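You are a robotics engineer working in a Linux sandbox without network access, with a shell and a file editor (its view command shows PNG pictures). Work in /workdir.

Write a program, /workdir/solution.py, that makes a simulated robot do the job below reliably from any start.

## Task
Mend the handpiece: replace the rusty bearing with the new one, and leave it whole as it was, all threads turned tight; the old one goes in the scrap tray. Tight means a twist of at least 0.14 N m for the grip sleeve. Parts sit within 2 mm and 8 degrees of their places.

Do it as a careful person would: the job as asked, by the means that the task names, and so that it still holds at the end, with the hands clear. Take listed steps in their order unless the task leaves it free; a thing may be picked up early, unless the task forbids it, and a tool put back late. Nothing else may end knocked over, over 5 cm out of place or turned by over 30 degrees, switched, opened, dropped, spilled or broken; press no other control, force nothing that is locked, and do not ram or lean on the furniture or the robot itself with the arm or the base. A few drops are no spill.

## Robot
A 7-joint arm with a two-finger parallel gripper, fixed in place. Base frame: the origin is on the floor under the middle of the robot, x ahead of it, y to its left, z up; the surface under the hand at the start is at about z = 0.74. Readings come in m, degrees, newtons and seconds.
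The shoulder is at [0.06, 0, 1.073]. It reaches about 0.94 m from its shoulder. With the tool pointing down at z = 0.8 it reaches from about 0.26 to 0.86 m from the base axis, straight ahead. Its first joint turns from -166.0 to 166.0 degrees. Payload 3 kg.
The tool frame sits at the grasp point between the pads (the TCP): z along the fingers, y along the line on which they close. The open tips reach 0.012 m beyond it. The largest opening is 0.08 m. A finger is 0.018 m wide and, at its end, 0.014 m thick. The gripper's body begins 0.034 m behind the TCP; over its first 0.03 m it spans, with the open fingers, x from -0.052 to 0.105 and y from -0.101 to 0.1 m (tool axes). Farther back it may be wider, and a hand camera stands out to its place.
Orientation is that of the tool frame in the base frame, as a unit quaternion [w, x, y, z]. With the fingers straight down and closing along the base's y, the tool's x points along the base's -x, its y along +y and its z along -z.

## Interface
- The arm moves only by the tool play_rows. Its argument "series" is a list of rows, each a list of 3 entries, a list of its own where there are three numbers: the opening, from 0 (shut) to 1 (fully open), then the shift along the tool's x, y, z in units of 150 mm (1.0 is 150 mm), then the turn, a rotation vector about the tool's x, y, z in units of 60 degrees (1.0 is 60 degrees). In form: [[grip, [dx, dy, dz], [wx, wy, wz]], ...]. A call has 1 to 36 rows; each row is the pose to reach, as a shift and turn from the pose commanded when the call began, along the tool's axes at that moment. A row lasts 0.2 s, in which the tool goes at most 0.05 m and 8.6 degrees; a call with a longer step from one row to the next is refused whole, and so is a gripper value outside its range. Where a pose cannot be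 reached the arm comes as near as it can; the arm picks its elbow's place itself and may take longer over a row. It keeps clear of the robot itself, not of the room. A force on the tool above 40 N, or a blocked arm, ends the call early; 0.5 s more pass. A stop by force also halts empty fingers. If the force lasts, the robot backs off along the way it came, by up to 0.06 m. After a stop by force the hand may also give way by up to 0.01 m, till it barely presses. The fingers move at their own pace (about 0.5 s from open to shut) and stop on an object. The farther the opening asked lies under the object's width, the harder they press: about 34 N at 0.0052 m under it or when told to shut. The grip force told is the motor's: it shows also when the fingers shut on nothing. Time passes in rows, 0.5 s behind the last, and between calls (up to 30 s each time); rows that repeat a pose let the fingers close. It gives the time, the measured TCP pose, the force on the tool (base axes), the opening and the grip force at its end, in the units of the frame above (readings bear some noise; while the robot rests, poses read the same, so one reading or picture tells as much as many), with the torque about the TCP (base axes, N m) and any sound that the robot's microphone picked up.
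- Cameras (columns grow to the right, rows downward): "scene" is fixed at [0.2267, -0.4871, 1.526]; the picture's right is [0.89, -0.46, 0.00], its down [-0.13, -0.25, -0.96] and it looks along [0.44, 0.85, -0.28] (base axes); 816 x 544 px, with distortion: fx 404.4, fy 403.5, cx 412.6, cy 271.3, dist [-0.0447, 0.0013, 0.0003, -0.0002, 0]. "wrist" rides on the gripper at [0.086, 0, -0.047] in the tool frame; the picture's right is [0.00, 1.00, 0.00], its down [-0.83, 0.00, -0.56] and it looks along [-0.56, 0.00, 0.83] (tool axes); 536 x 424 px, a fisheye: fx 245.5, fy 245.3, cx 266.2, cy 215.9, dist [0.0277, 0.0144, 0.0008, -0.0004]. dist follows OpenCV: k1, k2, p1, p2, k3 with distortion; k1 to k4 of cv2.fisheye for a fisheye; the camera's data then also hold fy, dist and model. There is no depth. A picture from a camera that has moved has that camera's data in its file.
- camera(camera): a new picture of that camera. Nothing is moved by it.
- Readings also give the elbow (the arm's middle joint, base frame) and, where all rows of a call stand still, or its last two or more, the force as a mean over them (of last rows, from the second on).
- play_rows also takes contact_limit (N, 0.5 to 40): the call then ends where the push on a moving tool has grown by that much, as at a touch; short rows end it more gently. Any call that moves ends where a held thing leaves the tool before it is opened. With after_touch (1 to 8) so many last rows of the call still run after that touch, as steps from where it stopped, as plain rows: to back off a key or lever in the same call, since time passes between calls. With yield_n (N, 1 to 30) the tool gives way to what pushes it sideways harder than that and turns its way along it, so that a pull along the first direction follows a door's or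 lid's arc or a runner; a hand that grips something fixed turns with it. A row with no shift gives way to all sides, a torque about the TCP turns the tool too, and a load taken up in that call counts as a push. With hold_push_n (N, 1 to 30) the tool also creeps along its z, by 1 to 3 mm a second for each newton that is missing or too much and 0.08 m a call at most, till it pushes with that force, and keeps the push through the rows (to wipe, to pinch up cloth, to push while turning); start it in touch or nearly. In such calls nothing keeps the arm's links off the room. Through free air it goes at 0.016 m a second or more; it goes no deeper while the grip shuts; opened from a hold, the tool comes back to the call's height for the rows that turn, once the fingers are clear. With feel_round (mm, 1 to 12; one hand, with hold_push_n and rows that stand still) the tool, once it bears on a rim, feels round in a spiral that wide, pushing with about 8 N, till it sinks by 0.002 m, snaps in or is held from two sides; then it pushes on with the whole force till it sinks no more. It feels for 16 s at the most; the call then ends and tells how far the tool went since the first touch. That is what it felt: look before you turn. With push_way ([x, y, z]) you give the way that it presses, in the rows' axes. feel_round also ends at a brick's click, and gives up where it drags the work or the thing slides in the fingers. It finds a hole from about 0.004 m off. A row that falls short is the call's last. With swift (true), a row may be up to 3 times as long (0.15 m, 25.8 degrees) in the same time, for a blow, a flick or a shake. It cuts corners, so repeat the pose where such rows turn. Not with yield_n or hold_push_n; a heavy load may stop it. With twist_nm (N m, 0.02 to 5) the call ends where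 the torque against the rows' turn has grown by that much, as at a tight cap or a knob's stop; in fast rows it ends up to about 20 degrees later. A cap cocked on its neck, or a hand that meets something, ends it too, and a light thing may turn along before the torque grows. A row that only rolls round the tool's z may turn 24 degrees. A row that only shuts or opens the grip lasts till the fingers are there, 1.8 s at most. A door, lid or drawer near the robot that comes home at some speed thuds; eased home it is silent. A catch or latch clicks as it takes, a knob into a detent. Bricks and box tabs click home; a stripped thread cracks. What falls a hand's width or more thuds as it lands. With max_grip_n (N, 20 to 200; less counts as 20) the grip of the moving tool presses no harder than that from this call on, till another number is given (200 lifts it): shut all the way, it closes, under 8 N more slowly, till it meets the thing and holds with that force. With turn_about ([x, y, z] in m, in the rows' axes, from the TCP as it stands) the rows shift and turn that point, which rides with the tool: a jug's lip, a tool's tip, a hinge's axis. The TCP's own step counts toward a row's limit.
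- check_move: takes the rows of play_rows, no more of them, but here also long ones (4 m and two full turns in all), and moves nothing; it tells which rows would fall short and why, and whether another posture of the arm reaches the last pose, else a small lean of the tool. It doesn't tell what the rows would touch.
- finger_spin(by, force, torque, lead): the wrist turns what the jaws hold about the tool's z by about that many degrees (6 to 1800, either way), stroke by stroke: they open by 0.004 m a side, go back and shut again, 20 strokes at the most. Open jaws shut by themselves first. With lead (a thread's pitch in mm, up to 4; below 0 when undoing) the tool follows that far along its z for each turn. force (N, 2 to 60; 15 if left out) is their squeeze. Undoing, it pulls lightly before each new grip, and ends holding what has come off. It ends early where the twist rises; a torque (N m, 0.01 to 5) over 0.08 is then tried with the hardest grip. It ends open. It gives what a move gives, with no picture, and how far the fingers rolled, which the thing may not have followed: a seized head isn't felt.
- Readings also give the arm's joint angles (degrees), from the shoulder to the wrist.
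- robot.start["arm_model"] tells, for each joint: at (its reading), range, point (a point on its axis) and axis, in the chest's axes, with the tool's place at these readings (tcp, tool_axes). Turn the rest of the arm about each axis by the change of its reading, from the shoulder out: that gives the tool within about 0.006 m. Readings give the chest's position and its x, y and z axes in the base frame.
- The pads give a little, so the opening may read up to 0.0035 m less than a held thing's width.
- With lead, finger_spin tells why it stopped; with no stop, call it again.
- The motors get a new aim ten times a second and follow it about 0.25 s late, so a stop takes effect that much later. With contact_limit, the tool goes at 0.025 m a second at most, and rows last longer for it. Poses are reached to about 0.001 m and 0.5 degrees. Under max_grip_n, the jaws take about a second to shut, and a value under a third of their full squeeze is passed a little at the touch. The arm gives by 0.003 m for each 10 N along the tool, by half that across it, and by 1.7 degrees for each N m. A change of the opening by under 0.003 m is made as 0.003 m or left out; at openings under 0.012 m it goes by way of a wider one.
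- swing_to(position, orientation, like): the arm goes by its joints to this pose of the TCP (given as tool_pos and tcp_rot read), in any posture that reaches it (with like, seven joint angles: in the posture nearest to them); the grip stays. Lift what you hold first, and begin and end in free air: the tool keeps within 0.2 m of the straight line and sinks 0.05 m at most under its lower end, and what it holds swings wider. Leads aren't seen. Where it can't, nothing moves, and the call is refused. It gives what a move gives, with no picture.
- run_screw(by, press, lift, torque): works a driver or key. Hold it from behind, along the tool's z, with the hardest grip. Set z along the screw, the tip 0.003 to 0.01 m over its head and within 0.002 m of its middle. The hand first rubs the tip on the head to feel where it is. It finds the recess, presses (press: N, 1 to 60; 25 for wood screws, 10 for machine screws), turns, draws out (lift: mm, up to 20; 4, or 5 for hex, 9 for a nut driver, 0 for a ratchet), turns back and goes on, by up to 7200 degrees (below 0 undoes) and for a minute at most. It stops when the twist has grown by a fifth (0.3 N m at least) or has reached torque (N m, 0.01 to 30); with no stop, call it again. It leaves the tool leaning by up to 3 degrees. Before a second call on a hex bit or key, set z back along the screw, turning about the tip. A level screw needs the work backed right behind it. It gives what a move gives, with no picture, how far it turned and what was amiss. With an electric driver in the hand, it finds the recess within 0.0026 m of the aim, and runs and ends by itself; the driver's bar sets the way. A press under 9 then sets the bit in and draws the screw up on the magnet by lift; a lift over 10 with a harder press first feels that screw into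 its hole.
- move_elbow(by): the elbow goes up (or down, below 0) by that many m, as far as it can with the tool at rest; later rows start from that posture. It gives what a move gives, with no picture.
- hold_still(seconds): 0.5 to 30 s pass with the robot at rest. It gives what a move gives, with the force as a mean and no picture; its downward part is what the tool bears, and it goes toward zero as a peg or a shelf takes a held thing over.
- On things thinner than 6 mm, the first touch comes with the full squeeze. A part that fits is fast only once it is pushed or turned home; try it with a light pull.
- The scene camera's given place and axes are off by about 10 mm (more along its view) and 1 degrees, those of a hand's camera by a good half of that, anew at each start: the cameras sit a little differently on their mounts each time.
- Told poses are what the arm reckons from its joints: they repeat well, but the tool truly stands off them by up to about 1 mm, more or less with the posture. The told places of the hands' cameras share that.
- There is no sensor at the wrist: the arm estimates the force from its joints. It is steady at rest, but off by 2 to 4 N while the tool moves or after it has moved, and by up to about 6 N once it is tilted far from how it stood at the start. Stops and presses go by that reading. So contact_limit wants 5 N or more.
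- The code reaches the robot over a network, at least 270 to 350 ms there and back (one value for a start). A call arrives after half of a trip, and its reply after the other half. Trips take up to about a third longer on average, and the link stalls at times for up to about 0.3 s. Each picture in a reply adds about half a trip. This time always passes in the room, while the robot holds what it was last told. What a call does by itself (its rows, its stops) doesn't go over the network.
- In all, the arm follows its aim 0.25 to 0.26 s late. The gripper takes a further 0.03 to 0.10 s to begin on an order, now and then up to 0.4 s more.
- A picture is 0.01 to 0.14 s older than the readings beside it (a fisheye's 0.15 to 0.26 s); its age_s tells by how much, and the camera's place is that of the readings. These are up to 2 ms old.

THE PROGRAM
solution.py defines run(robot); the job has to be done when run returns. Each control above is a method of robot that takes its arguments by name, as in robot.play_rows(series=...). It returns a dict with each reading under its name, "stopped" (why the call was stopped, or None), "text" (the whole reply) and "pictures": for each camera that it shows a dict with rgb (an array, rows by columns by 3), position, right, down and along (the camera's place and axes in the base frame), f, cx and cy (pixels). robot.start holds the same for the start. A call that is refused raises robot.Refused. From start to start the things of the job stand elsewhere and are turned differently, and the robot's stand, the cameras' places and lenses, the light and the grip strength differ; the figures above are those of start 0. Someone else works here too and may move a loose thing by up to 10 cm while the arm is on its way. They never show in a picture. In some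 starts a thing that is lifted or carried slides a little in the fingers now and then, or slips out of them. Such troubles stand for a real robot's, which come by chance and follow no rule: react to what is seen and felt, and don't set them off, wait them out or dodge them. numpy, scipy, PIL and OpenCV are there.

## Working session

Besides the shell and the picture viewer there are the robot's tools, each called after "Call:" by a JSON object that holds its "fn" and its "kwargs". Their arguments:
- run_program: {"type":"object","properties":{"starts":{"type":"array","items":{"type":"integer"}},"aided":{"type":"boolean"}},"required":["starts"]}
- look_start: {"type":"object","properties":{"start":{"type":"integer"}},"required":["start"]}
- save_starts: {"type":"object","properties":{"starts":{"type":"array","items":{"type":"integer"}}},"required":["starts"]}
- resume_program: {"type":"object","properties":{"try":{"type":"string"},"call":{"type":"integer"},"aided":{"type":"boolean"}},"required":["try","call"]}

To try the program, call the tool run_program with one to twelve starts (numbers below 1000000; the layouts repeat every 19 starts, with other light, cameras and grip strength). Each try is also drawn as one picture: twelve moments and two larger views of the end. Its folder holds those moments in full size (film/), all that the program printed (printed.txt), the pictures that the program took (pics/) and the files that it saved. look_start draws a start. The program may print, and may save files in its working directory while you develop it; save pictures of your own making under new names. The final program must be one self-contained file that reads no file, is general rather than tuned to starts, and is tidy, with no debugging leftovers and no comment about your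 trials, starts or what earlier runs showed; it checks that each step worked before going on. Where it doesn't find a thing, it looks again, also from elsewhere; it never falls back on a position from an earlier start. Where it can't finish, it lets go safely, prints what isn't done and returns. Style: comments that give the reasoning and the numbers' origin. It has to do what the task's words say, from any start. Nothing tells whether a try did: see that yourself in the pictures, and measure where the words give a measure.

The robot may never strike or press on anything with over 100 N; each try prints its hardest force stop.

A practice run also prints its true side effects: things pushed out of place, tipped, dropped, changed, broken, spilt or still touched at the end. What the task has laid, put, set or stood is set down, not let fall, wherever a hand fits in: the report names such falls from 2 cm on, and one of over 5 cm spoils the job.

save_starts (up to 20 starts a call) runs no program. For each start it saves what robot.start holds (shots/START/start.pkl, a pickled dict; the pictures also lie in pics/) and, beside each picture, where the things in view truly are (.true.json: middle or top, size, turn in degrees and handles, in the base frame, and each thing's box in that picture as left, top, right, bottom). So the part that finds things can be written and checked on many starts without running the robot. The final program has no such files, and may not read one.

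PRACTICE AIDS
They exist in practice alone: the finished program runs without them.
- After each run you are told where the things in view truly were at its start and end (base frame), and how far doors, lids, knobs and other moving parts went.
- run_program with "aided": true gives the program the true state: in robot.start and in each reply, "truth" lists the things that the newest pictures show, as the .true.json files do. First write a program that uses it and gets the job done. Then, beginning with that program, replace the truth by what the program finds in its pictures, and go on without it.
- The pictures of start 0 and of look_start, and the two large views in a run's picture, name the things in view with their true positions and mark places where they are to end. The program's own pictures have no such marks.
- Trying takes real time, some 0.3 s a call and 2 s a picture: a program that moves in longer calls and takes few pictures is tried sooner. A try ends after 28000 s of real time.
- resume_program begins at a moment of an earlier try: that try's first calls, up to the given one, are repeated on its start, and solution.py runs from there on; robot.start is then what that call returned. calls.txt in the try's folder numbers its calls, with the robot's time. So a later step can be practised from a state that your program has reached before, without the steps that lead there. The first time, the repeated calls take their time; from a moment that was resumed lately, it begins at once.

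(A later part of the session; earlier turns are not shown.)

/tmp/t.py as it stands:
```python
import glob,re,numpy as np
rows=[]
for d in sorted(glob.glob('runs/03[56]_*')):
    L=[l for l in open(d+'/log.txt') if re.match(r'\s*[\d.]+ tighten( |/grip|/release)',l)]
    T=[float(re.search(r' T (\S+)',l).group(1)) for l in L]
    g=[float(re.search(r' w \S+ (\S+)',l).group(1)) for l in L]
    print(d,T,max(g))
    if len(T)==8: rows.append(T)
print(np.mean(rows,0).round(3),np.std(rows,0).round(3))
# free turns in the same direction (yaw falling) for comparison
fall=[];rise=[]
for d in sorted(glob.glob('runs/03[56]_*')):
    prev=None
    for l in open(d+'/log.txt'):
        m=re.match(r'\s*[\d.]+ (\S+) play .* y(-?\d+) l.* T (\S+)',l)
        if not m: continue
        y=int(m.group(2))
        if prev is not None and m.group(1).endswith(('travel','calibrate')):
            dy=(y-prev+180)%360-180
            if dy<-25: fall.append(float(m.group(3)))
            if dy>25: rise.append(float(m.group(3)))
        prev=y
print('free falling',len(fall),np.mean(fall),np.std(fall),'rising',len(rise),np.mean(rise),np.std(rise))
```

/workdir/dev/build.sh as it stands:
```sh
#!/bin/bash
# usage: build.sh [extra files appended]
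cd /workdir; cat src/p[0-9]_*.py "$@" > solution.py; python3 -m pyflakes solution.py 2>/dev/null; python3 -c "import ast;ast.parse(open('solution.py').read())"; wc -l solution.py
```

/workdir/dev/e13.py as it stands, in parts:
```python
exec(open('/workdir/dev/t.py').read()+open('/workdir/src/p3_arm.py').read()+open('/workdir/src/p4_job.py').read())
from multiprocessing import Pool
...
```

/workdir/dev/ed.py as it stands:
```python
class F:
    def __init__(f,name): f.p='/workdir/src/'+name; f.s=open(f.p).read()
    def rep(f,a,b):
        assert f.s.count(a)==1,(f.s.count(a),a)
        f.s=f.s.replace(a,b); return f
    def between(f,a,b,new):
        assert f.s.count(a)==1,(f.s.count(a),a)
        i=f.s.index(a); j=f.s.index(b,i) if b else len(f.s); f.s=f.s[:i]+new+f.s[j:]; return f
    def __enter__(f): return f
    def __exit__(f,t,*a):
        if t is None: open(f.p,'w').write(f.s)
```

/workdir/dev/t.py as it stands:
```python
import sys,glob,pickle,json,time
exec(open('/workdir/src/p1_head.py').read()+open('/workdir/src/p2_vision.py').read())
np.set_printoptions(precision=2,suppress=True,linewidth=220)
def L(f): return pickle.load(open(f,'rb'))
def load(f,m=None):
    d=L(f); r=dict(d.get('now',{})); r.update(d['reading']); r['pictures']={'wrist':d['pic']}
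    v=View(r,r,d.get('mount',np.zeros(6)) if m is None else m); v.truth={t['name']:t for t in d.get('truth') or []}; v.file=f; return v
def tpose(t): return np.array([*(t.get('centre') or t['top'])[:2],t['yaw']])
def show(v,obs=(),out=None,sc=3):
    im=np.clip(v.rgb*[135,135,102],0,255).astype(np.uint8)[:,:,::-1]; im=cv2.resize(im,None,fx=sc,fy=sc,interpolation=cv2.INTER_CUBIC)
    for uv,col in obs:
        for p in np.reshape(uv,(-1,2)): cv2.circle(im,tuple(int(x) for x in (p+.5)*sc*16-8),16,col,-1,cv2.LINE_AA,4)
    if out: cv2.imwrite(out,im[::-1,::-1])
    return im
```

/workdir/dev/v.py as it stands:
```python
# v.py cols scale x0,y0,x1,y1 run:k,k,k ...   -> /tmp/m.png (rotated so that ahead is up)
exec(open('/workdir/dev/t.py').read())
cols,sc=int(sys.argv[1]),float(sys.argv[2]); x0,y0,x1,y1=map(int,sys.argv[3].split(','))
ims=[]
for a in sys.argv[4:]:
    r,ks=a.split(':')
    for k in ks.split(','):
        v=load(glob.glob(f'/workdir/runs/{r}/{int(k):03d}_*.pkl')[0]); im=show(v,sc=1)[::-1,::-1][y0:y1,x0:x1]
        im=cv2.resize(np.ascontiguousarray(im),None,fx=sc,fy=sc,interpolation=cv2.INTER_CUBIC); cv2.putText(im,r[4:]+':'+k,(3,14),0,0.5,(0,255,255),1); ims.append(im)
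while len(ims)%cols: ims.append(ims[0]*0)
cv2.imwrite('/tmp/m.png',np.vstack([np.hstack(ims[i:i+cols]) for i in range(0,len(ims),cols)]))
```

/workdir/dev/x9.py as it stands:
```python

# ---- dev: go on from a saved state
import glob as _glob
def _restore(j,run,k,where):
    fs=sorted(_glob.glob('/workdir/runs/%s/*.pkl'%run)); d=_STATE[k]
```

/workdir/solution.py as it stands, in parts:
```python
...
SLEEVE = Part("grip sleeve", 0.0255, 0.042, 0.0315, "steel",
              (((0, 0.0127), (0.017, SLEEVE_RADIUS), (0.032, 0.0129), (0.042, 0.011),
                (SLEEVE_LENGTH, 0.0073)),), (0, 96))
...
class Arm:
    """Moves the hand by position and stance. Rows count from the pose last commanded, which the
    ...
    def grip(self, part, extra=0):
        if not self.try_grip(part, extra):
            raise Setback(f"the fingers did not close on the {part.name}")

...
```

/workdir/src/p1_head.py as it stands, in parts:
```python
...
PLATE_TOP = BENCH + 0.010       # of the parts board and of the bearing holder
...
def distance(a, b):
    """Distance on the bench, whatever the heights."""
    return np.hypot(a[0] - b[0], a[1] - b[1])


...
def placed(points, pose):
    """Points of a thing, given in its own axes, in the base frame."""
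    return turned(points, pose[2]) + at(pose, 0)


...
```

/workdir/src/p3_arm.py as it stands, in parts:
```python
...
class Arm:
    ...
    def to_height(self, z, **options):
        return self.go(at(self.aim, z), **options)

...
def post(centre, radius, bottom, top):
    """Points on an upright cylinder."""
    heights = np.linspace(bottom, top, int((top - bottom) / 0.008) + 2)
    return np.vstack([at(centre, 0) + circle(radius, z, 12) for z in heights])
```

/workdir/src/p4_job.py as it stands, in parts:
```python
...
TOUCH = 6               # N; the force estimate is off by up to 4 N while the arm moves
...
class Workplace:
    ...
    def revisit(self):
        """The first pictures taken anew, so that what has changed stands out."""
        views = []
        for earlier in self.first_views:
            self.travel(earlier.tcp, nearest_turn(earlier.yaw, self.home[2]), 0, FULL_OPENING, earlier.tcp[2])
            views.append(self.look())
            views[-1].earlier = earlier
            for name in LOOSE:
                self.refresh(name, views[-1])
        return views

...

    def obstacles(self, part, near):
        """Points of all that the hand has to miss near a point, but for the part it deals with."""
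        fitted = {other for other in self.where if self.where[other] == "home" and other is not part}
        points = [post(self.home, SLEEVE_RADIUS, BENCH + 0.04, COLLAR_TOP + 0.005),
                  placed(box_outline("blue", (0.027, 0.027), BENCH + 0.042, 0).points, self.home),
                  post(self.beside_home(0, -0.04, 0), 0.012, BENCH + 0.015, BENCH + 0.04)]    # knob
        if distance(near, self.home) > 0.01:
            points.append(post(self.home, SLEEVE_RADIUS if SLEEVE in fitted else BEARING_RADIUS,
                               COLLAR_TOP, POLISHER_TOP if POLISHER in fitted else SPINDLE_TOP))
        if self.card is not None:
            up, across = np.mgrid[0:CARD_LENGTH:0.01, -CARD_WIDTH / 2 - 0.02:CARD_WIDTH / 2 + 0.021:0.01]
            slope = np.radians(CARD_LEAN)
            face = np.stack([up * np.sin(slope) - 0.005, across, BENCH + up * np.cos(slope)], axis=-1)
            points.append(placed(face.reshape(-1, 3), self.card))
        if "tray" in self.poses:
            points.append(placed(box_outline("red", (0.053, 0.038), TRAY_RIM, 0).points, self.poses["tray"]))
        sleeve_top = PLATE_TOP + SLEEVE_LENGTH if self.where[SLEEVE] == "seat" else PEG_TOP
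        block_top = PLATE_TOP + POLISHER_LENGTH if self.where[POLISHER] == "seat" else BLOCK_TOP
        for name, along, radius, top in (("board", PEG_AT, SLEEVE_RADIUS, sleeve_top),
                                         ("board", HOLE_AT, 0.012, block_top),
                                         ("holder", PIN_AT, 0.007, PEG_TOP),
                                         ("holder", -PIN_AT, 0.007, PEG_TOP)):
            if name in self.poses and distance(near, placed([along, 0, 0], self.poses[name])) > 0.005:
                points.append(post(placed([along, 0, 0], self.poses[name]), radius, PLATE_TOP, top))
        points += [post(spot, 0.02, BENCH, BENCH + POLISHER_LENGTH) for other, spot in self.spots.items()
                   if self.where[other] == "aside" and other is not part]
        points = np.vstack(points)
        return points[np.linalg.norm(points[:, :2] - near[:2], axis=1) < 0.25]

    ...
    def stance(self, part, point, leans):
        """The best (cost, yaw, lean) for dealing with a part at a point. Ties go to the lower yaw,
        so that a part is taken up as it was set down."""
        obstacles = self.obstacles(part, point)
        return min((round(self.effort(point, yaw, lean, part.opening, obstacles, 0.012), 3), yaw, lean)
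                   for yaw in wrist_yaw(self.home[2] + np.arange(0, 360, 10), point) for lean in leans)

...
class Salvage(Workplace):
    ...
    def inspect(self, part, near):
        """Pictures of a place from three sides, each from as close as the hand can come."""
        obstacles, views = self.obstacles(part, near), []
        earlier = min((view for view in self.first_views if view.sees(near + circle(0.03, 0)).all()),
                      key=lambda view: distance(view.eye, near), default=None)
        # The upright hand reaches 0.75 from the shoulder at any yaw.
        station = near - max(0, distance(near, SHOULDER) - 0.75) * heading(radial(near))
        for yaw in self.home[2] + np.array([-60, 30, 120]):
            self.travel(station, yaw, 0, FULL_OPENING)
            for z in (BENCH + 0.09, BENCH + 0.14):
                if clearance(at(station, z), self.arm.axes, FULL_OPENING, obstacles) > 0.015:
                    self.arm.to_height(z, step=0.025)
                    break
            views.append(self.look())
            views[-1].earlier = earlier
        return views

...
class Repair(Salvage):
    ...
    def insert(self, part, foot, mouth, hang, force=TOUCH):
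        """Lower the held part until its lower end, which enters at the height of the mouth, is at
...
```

View /tmp/m2.png

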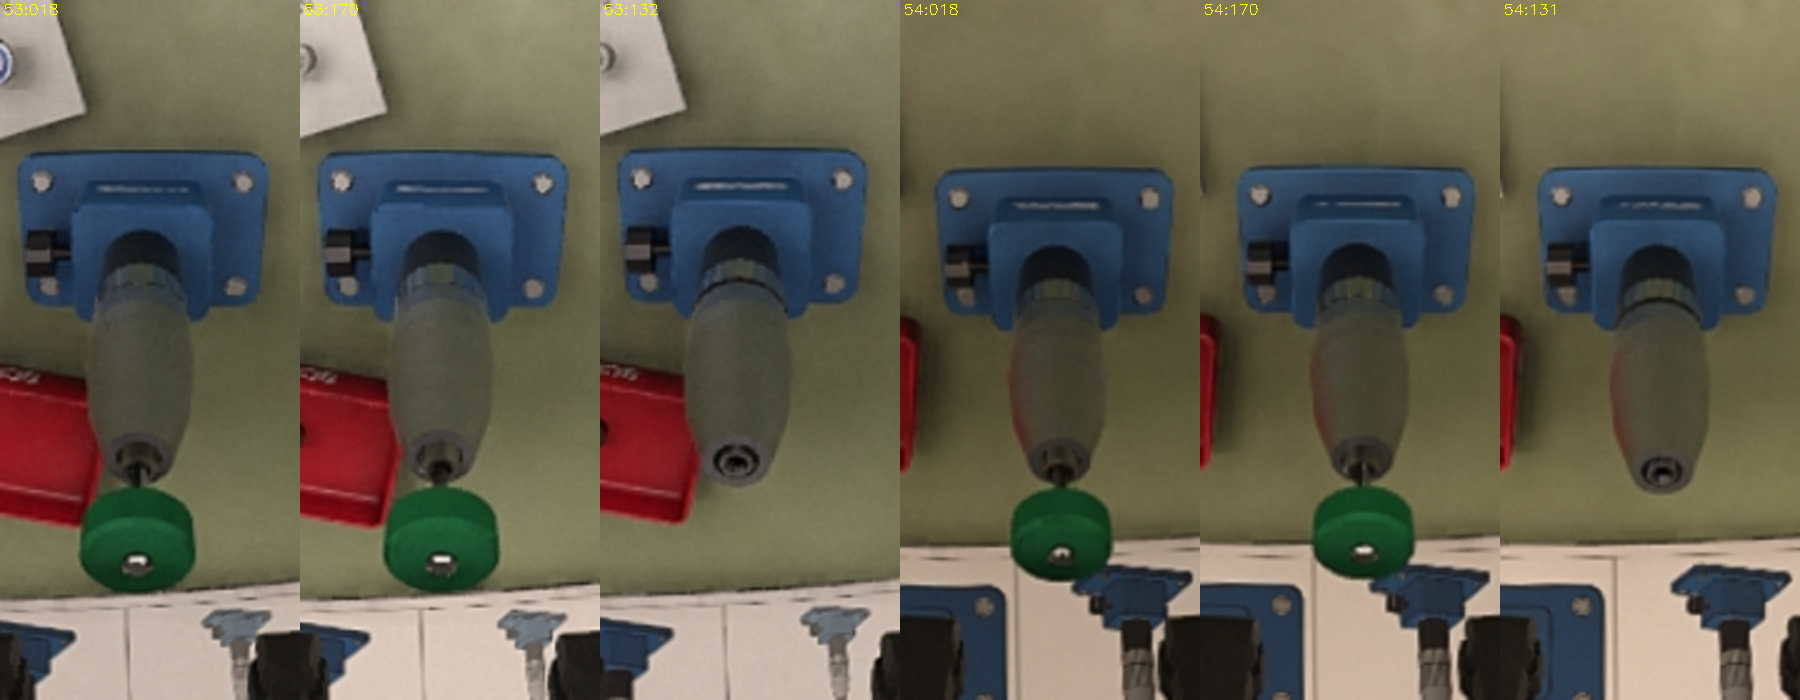

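View /tmp/m.png

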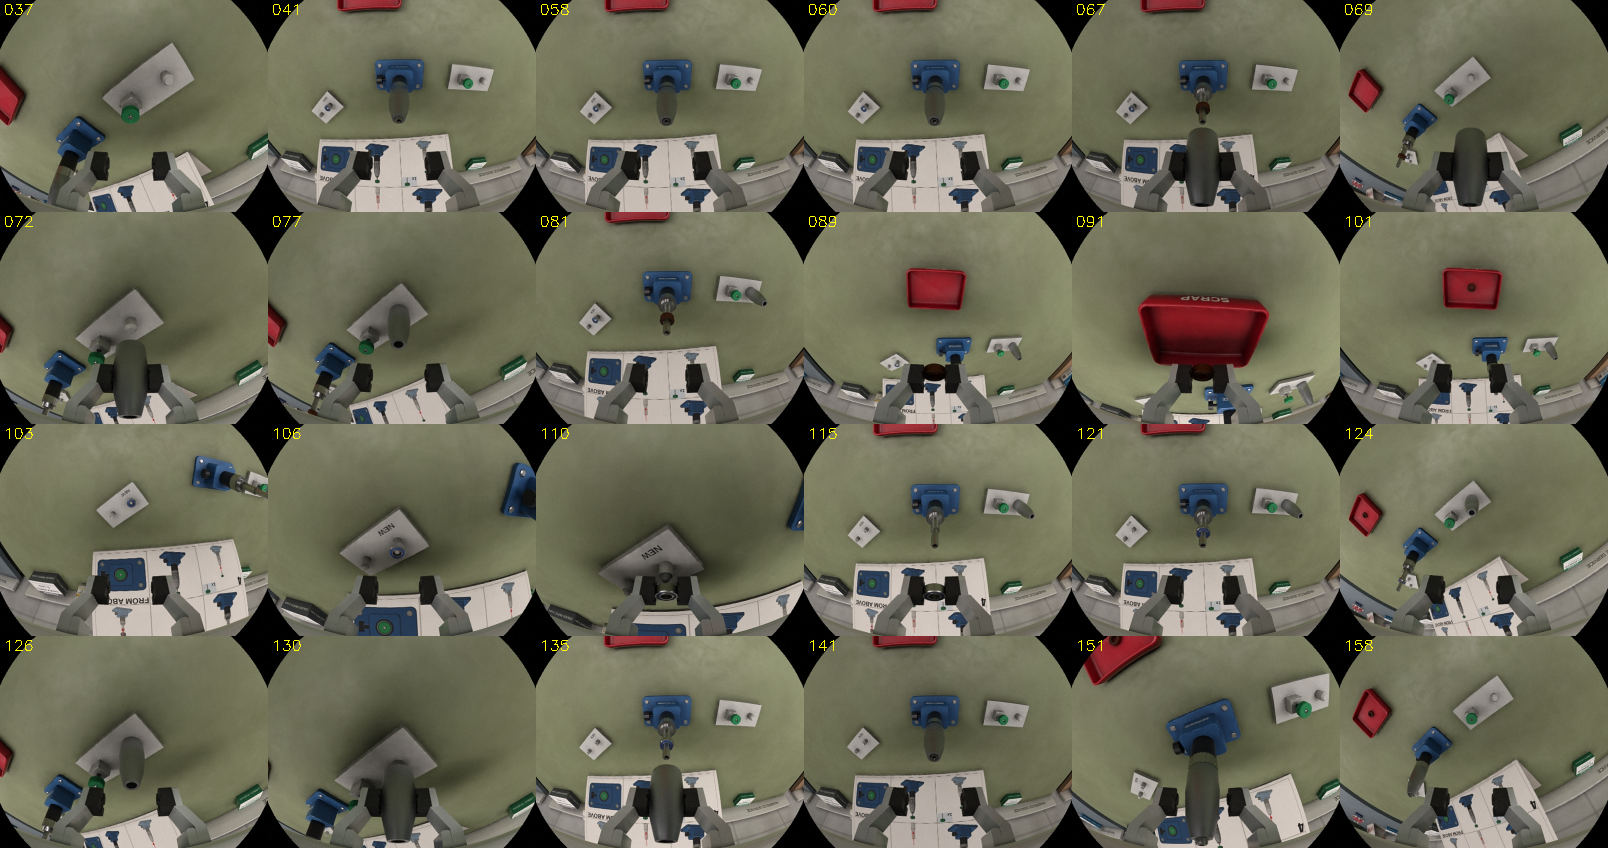

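```bash
cd /workdir; cp solution.py dev/final_048.py; cat > dev/x11.py <<'EOF'

def run(robot):
    arm=Arm(robot); print(arm.position,arm.yaw,arm.opening)
    def yaw():
        return [(t.get('centre'),t.get('turn',t)) for t in robot.camera(camera='wrist')['truth'] if 'sleeve' in t['name']]
    print(yaw())
    arm.grip(SLEEVE); print('gripped',robot.hold_still(seconds=1)['ft_torque'][2],yaw())
    for k in range(7):
        robot.play_rows(series=[[0,[0,0,0],[0,0,t/60]] for t in (1,2,2,2)])
        r=robot.hold_still(seconds=0.6); print('cw',2*k+2,r['ft_torque'][2],yaw())
    for k in range(14):
        robot.play_rows(series=[[0,[0,0,0],[0,0,-t/60]] for t in (1,2,2,2)])
        r=robot.hold_still(seconds=0.6); print('ccw',2*k+2,r['ft_torque'][2],yaw())
EOF
dev/build.sh dev/x11.py
```

```text
1582 solution.py
```

Call:
{"fn": "resume_program", "kwargs": {"try": "050_start53", "call": 122, "aided": true}}

```text
start 53: the program ran to its end; ended at 442 s after 67 calls; force stops 0; side effects: motor sleeve is still touched; picture: runs/051_start53/film.png
truly, at the start (base frame, m): new bearing middle [0.452, 0.451, 0.765], turned -30.0 degrees; grip sleeve middle [0.465, 0.536, 0.853], turned -45.0 degrees; rubber polisher middle [0.465, 0.536, 0.892], turned -45.0 degrees; scrap tray top [0.589, 0.556, 0.744], turned -57.0 degrees
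truly, at the end (base frame, m): grip sleeve middle [0.465, 0.536, 0.854], turned 86.0 degrees; rubber polisher middle [0.372, 0.63, 0.767], turned -85.0 degrees; rusty bearing middle [0.589, 0.555, 0.747], turned -45.0 degrees; scrap tray top [0.589, 0.556, 0.744], turned -57.0 degrees; bearing holder middle [0.473, 0.44, 0.753], turned -30.0 degrees; scrap tray middle [0.589, 0.556, 0.751], turned -57.0 degrees; parts board middle [0.352, 0.649, 0.754], turned -45.0 degrees; leaflet middle [0.749, 0.723, 0.873], turned -39.0 degrees
e': 'grip sleeve', 'centre': [0.465, 0.536, 0.854], 'size': [0.027, 0.027, 0.057], 'yaw': 59.0, 'tilt': 0, 'foot_top_z': [0.825, 0.882]})]
ccw 4 -0.15 [([0.465, 0.536, 0.854], {'name': 'grip sleeve', 'centre': [0.465, 0.536, 0.854], 'size': [0.027, 0.027, 0.057], 'yaw': 61.0, 'tilt': 0, 'foot_top_z': [0.825, 0.882]})]
ccw 6 -0.14 [([0.465, 0.536, 0.854], {'name': 'grip sleeve', 'centre': [0.465, 0.536, 0.854], 'size': [0.027, 0.027, 0.057], 'yaw': 62.0, 'tilt': 0, 'foot_top_z': [0.825, 0.882]})]
ccw 8 -0.09 [([0.465, 0.536, 0.854], {'name': 'grip sleeve', 'centre': [0.465, 0.536, 0.854], 'size': [0.027, 0.027, 0.057], 'yaw': 65.0, 'tilt': 0, 'foot_top_z': [0.825, 0.882]})]
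ccw 10 -0.07 [([0.465, 0.536, 0.854], {'name': 'grip sleeve', 'centre': [0.465, 0.536, 0.854], 'size': [0.027, 0.027, 0.057], 'yaw': 67.0, 'tilt': 0, 'foot_top_z': [0.825, 0.882]})]
ccw 12 -0.21 [([0.465, 0.536, 0.854], {'name': 'grip sleeve', 'centre': [0.465, 0.536, 0.854], 'size': [0.027, 0.027, 0.057], 'yaw': 69.0, 'tilt': 0, 'foot_top_z': [0.825, 0.882]})]
ccw 14 -0.14 [([0.465, 0.536, 0.854], {'name': 'grip sleeve', 'centre': [0.465, 0.536, 0.854], 'size': [0.027, 0.027, 0.057], 'yaw': 71.0, 'tilt': 0, 'foot_top_z': [0.825, 0.882]})]
ccw 16 -0.09 [([0.465, 0.536, 0.854], {'name': 'grip sleeve', 'centre': [0.465, 0.536, 0.854], 'size': [0.027, 0.027, 0.057], 'yaw': 73.0, 'tilt': 0, 'foot_top_z': [0.825, 0.882]})]
ccw 18 -0.01 [([0.465, 0.536, 0.854], {'name': 'grip sleeve', 'centre': [0.465, 0.536, 0.854], 'size': [0.027, 0.027, 0.057], 'yaw': 75.0, 'tilt': 0, 'foot_top_z': [0.825, 0.882]})]
ccw 20 -0.01 [([0.465, 0.536, 0.854], {'name': 'grip sleeve', 'centre': [0.465, 0.536, 0.854], 'size': [0.027, 0.027, 0.057], 'yaw': 78.0, 'tilt': 0, 'foot_top_z': [0.825, 0.882]})]
ccw 22 -0.03 [([0.465, 0.536, 0.854], {'name': 'grip sleeve', 'centre': [0.465, 0.536, 0.854], 'size': [0.027, 0.027, 0.057], 'yaw': 80.0, 'tilt': 0, 'foot_top_z': [0.825, 0.882]})]
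ccw 24 0.04 [([0.465, 0.536, 0.854], {'name': 'grip sleeve', 'centre': [0.465, 0.536, 0.854], 'size': [0.027, 0.027, 0.057], 'yaw': 82.0, 'tilt': 0, 'foot_top_z': [0.825, 0.882]})]
ccw 26 0.01 [([0.465, 0.536, 0.854], {'name': 'grip sleeve', 'centre': [0.465, 0.536, 0.854], 'size': [0.027, 0.027, 0.057], 'yaw': 84.0, 'tilt': 0, 'foot_top_z': [0.825, 0.882]})]
ccw 28 -0.03 [([0.465, 0.536, 0.854], {'name': 'grip sleeve', 'centre': [0.465, 0.536, 0.854], 'size': [0.027, 0.027, 0.057], 'yaw': 86.0, 'tilt': 0, 'foot_top_z': [0.825, 0.882]})]
```

```bash
cd /workdir; cp dev/final_048.py solution.py; sed -E "s/\[\(\[.*'yaw': ([-0-9.]+),.*/yaw \1/" runs/051_start53/printed.txt; grep -l "twist" runs/039_*/log.txt | head -1; for s in 0 2 3 5 6 9 10; do grep -h "tighten/twist" runs/039_start$s/log.txt | cut -c1-200; done
```

```text
[0.4653 0.5368 0.8579] 60.41381818685659 0.0416
yaw 58.0
gripped 0.12 yaw 58.0
cw 2 0.41 yaw 57.0
cw 4 0.3 yaw 57.0
cw 6 0.31 yaw 57.0
cw 8 0.33 yaw 57.0
cw 10 0.22 yaw 57.0
cw 12 0.13 yaw 57.0
cw 14 0.1 yaw 57.0
ccw 2 -0.14 yaw 59.0
ccw 4 -0.15 yaw 61.0
ccw 6 -0.14 yaw 62.0
ccw 8 -0.09 yaw 65.0
ccw 10 -0.07 yaw 67.0
ccw 12 -0.21 yaw 69.0
ccw 14 -0.14 yaw 71.0
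ccw 16 -0.09 yaw 73.0
ccw 18 -0.01 yaw 75.0
ccw 20 -0.01 yaw 78.0
ccw 22 -0.03 yaw 80.0
ccw 24 0.04 yaw 82.0
ccw 26 0.01 yaw 84.0
ccw 28 -0.03 yaw 86.0
runs/039_start0/log.txt
 399.6 tighten/twist play [0.3599, 0.572, 0.8575] y62 l0 F [0.6, 0.9, 2.3] T -0.17 w 0.0251 34.1 J3 7  row 3: the torque grew by the amount asked; the commanded po 
 430.2 tighten/twist play [0.8089, 0.0505, 0.8573] y14 l0 F [-0.6, -1.3, 2.7] T -0.02 w 0.0251 39.9 J3 3  row 4: the torque grew by the amount asked; the commanded po 
 417.4 tighten/twist play [0.3952, 0.6071, 0.8577] y61 l0 F [-1.6, 1.3, 0.1] T -0.1 w 0.0253 35.8 J3 9  row 3: the torque grew by the amount asked; the commanded po 
 420.8 tighten/twist play [0.3578, 0.5717, 0.8573] y30 l0 F [2.7, 2.4, 1.3] T -0.09 w 0.0254 32.4 J3 2  row 19: the torque grew by the amount asked; the commanded p 
 411.5 tighten/twist play [0.5002, 0.5722, 0.8575] y58 l0 F [-0.2, -1.3, -1.5] T -0.16 w 0.0252 34.8 J3 15  row 5: the torque grew by the amount asked; the commanded po 
 392.9 tighten/twist play [0.4648, 0.5359, 0.8575] y63 l0 F [-0.5, -2.4, 2.1] T 0.01 w 0.0253 33.2 J3 9  row 3: the torque grew by the amount asked; the commanded po 
 402.3 tighten/twist play [0.4653, 0.6067, 0.8574] y60 l0 F [1.1, -0.2, 0.1] T -0.03 w 0.0253 31.3 J3 15  row 4: the torque grew by the amount asked; the commanded po 
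```

```bash
cd /workdir; cmp solution.py runs/050_start46/solution.py && echo same
```

```text
same
```

Call:
{"fn": "run_program", "kwargs": {"starts": [1,4,7,13,18], "aided": true}}

```text
start 1: the program ran to its end; ended at 412 s after 147 calls; force stops 0; side effects: none; picture: runs/052_start1/film.png
truly, at the start (base frame, m): new bearing middle [0.541, 0.376, 0.765], turned -38.0 degrees; grip sleeve middle [0.43, 0.501, 0.853], turned -45.0 degrees; rubber polisher middle [0.43, 0.501, 0.892], turned -45.0 degrees; scrap tray top [0.634, 0.432, 0.744], turned -43.0 degrees; parts board middle [0.317, 0.614, 0.754], turned -45.0 degrees
truly, at the end (base frame, m): grip sleeve middle [0.43, 0.501, 0.853], turned 140.0 degrees; rubber polisher middle [0.43, 0.501, 0.892], turned -45.0 degrees; rusty bearing middle [0.634, 0.432, 0.747], turned -45.0 degrees; scrap tray top [0.634, 0.432, 0.744], turned -43.0 degrees; parts board middle [0.316, 0.614, 0.754], turned -45.0 degrees; leaflet middle [0.602, 0.688, 0.873], turned -44.0 degrees; bearing holder middle [0.56, 0.362, 0.753], turned -38.0 degrees; scrap tray middle [0.634, 0.432, 0.751], turned -43.0 degrees
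The handpiece is mended.

start 4: the program ran to its end; ended at 99 s after 50 calls; force stops 1, the hardest at 43 N; side effects: none; picture: runs/052_start4/film.png
truly, at the start (base frame, m): new bearing middle [0.485, 0.548, 0.765], turned -40.0 degrees; grip sleeve middle [0.395, 0.677, 0.853], turned -45.0 degrees; rubber polisher middle [0.395, 0.677, 0.892], turned -45.0 degrees; scrap tray top [0.543, 0.665, 0.744], turned 32.0 degrees
truly, at the end (base frame, m): new bearing middle [0.485, 0.548, 0.765], turned -40.0 degrees; grip sleeve middle [0.395, 0.677, 0.853], turned -45.0 degrees; rubber polisher middle [0.441, 0.932, 0.75], turned -41.0 degrees; scrap tray top [0.543, 0.665, 0.744], turned 32.0 degrees; parts board middle [0.281, 0.791, 0.754], turned -45.0 degrees; scrap tray middle [0.543, 0.665, 0.751], turned 32.0 degrees; bearing holder middle [0.504, 0.532, 0.753], turned -40.0 degrees; leaflet middle [0.655, 0.866, 0.873], turned -43.0 degrees
polisher: the polisher slipped out of the fingers
polisher: the arm fell short of a pose
Could not pull the polisher: stopped in row 2: the force on the tool passed its limit at 43 N (the readings are from after the stop); the commanded pose is now the measured one.
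The hand could not be withdrawn: the arm fell short of a pose.
Not done: pull the polisher; take off the grip sleeve; scrap the rusty bearing; fit the new bearing; put on the grip sleeve; tighten the grip sleeve; put in the polisher; press the polisher home.

start 7: the program ran to its end; ended at 506 s after 216 calls; force stops 0; side effects: none; picture: runs/052_start7/film.png
truly, at the start (base frame, m): new bearing middle [0.51, -0.037, 0.765], turned -62.0 degrees; grip sleeve middle [0.608, 0.0, 0.853], turned -90.0 degrees; rubber polisher middle [0.608, 0.0, 0.892], turned -90.0 degrees; scrap tray top [0.635, -0.171, 0.744], turned -87.0 degrees; bearing holder middle [0.521, -0.059, 0.753], turned -62.0 degrees; scrap tray middle [0.635, -0.171, 0.751], turned -87.0 degrees
truly, at the end (base frame, m): grip sleeve middle [0.608, 0.0, 0.853], turned -47.0 degrees; rubber polisher middle [0.608, 0.0, 0.892], turned -91.0 degrees; rusty bearing middle [0.634, -0.17, 0.747], turned -93.0 degrees; scrap tray top [0.635, -0.171, 0.744], turned -87.0 degrees; bearing holder middle [0.521, -0.059, 0.753], turned -62.0 degrees; parts board middle [0.61, 0.159, 0.754], turned -91.0 degrees; leaflet middle [0.857, -0.085, 0.873], turned -87.0 degrees; scrap tray middle [0.635, -0.171, 0.751], turned -87.0 degrees
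grip sleeve: the grip sleeve slipped out of the fingers
grip sleeve: it would not go into its place
The handpiece is mended.

start 13: the program ran to its end; ended at 448 s after 170 calls; force stops 0; side effects: none; picture: runs/052_start13/film.png
truly, at the start (base frame, m): new bearing middle [0.562, -0.079, 0.765], turned -74.0 degrees; grip sleeve middle [0.608, 0.0, 0.853], turned -90.0 degrees; rubber polisher middle [0.608, 0.0, 0.892], turned -90.0 degrees; scrap tray top [0.705, -0.028, 0.744], turned -105.0 degrees
truly, at the end (base frame, m): grip sleeve middle [0.608, 0.0, 0.853], turned 102.0 degrees; rubber polisher middle [0.608, 0.0, 0.892], turned -90.0 degrees; rusty bearing middle [0.708, -0.03, 0.747], turned 70.0 degrees; scrap tray top [0.706, -0.028, 0.744], turned -105.0 degrees; scrap tray middle [0.706, -0.028, 0.751], turned -105.0 degrees; bearing holder middle [0.569, -0.102, 0.753], turned -74.0 degrees; parts board middle [0.608, 0.16, 0.754], turned -90.0 degrees; leaflet middle [0.926, -0.051, 0.873], turned -94.0 degrees
grip sleeve: the grip sleeve slipped out of the fingers
The handpiece is mended.

start 18: the program ran to its end; ended at 462 s after 177 calls; force stops 0; side effects: none; picture: runs/052_start18/film.png
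truly, at the start (base frame, m): new bearing middle [0.464, 0.506, 0.765], turned -17.0 degrees; grip sleeve middle [0.43, 0.642, 0.853], turned -45.0 degrees; rubber polisher middle [0.43, 0.642, 0.892], turned -45.0 degrees; scrap tray top [0.542, 0.63, 0.744], turned -81.0 degrees
truly, at the end (base frame, m): grip sleeve middle [0.43, 0.642, 0.853], turned 7.0 degrees; rubber polisher middle [0.43, 0.642, 0.892], turned -45.0 degrees; rusty bearing middle [0.545, 0.63, 0.747], turned 105.0 degrees; scrap tray top [0.542, 0.631, 0.744], turned -81.0 degrees; scrap tray middle [0.542, 0.631, 0.751], turned -81.0 degrees; bearing holder middle [0.487, 0.499, 0.753], turned -17.0 degrees; parts board middle [0.317, 0.755, 0.754], turned -45.0 degrees; leaflet middle [0.686, 0.813, 0.873], turned -34.0 degrees
The handpiece is mended.
```

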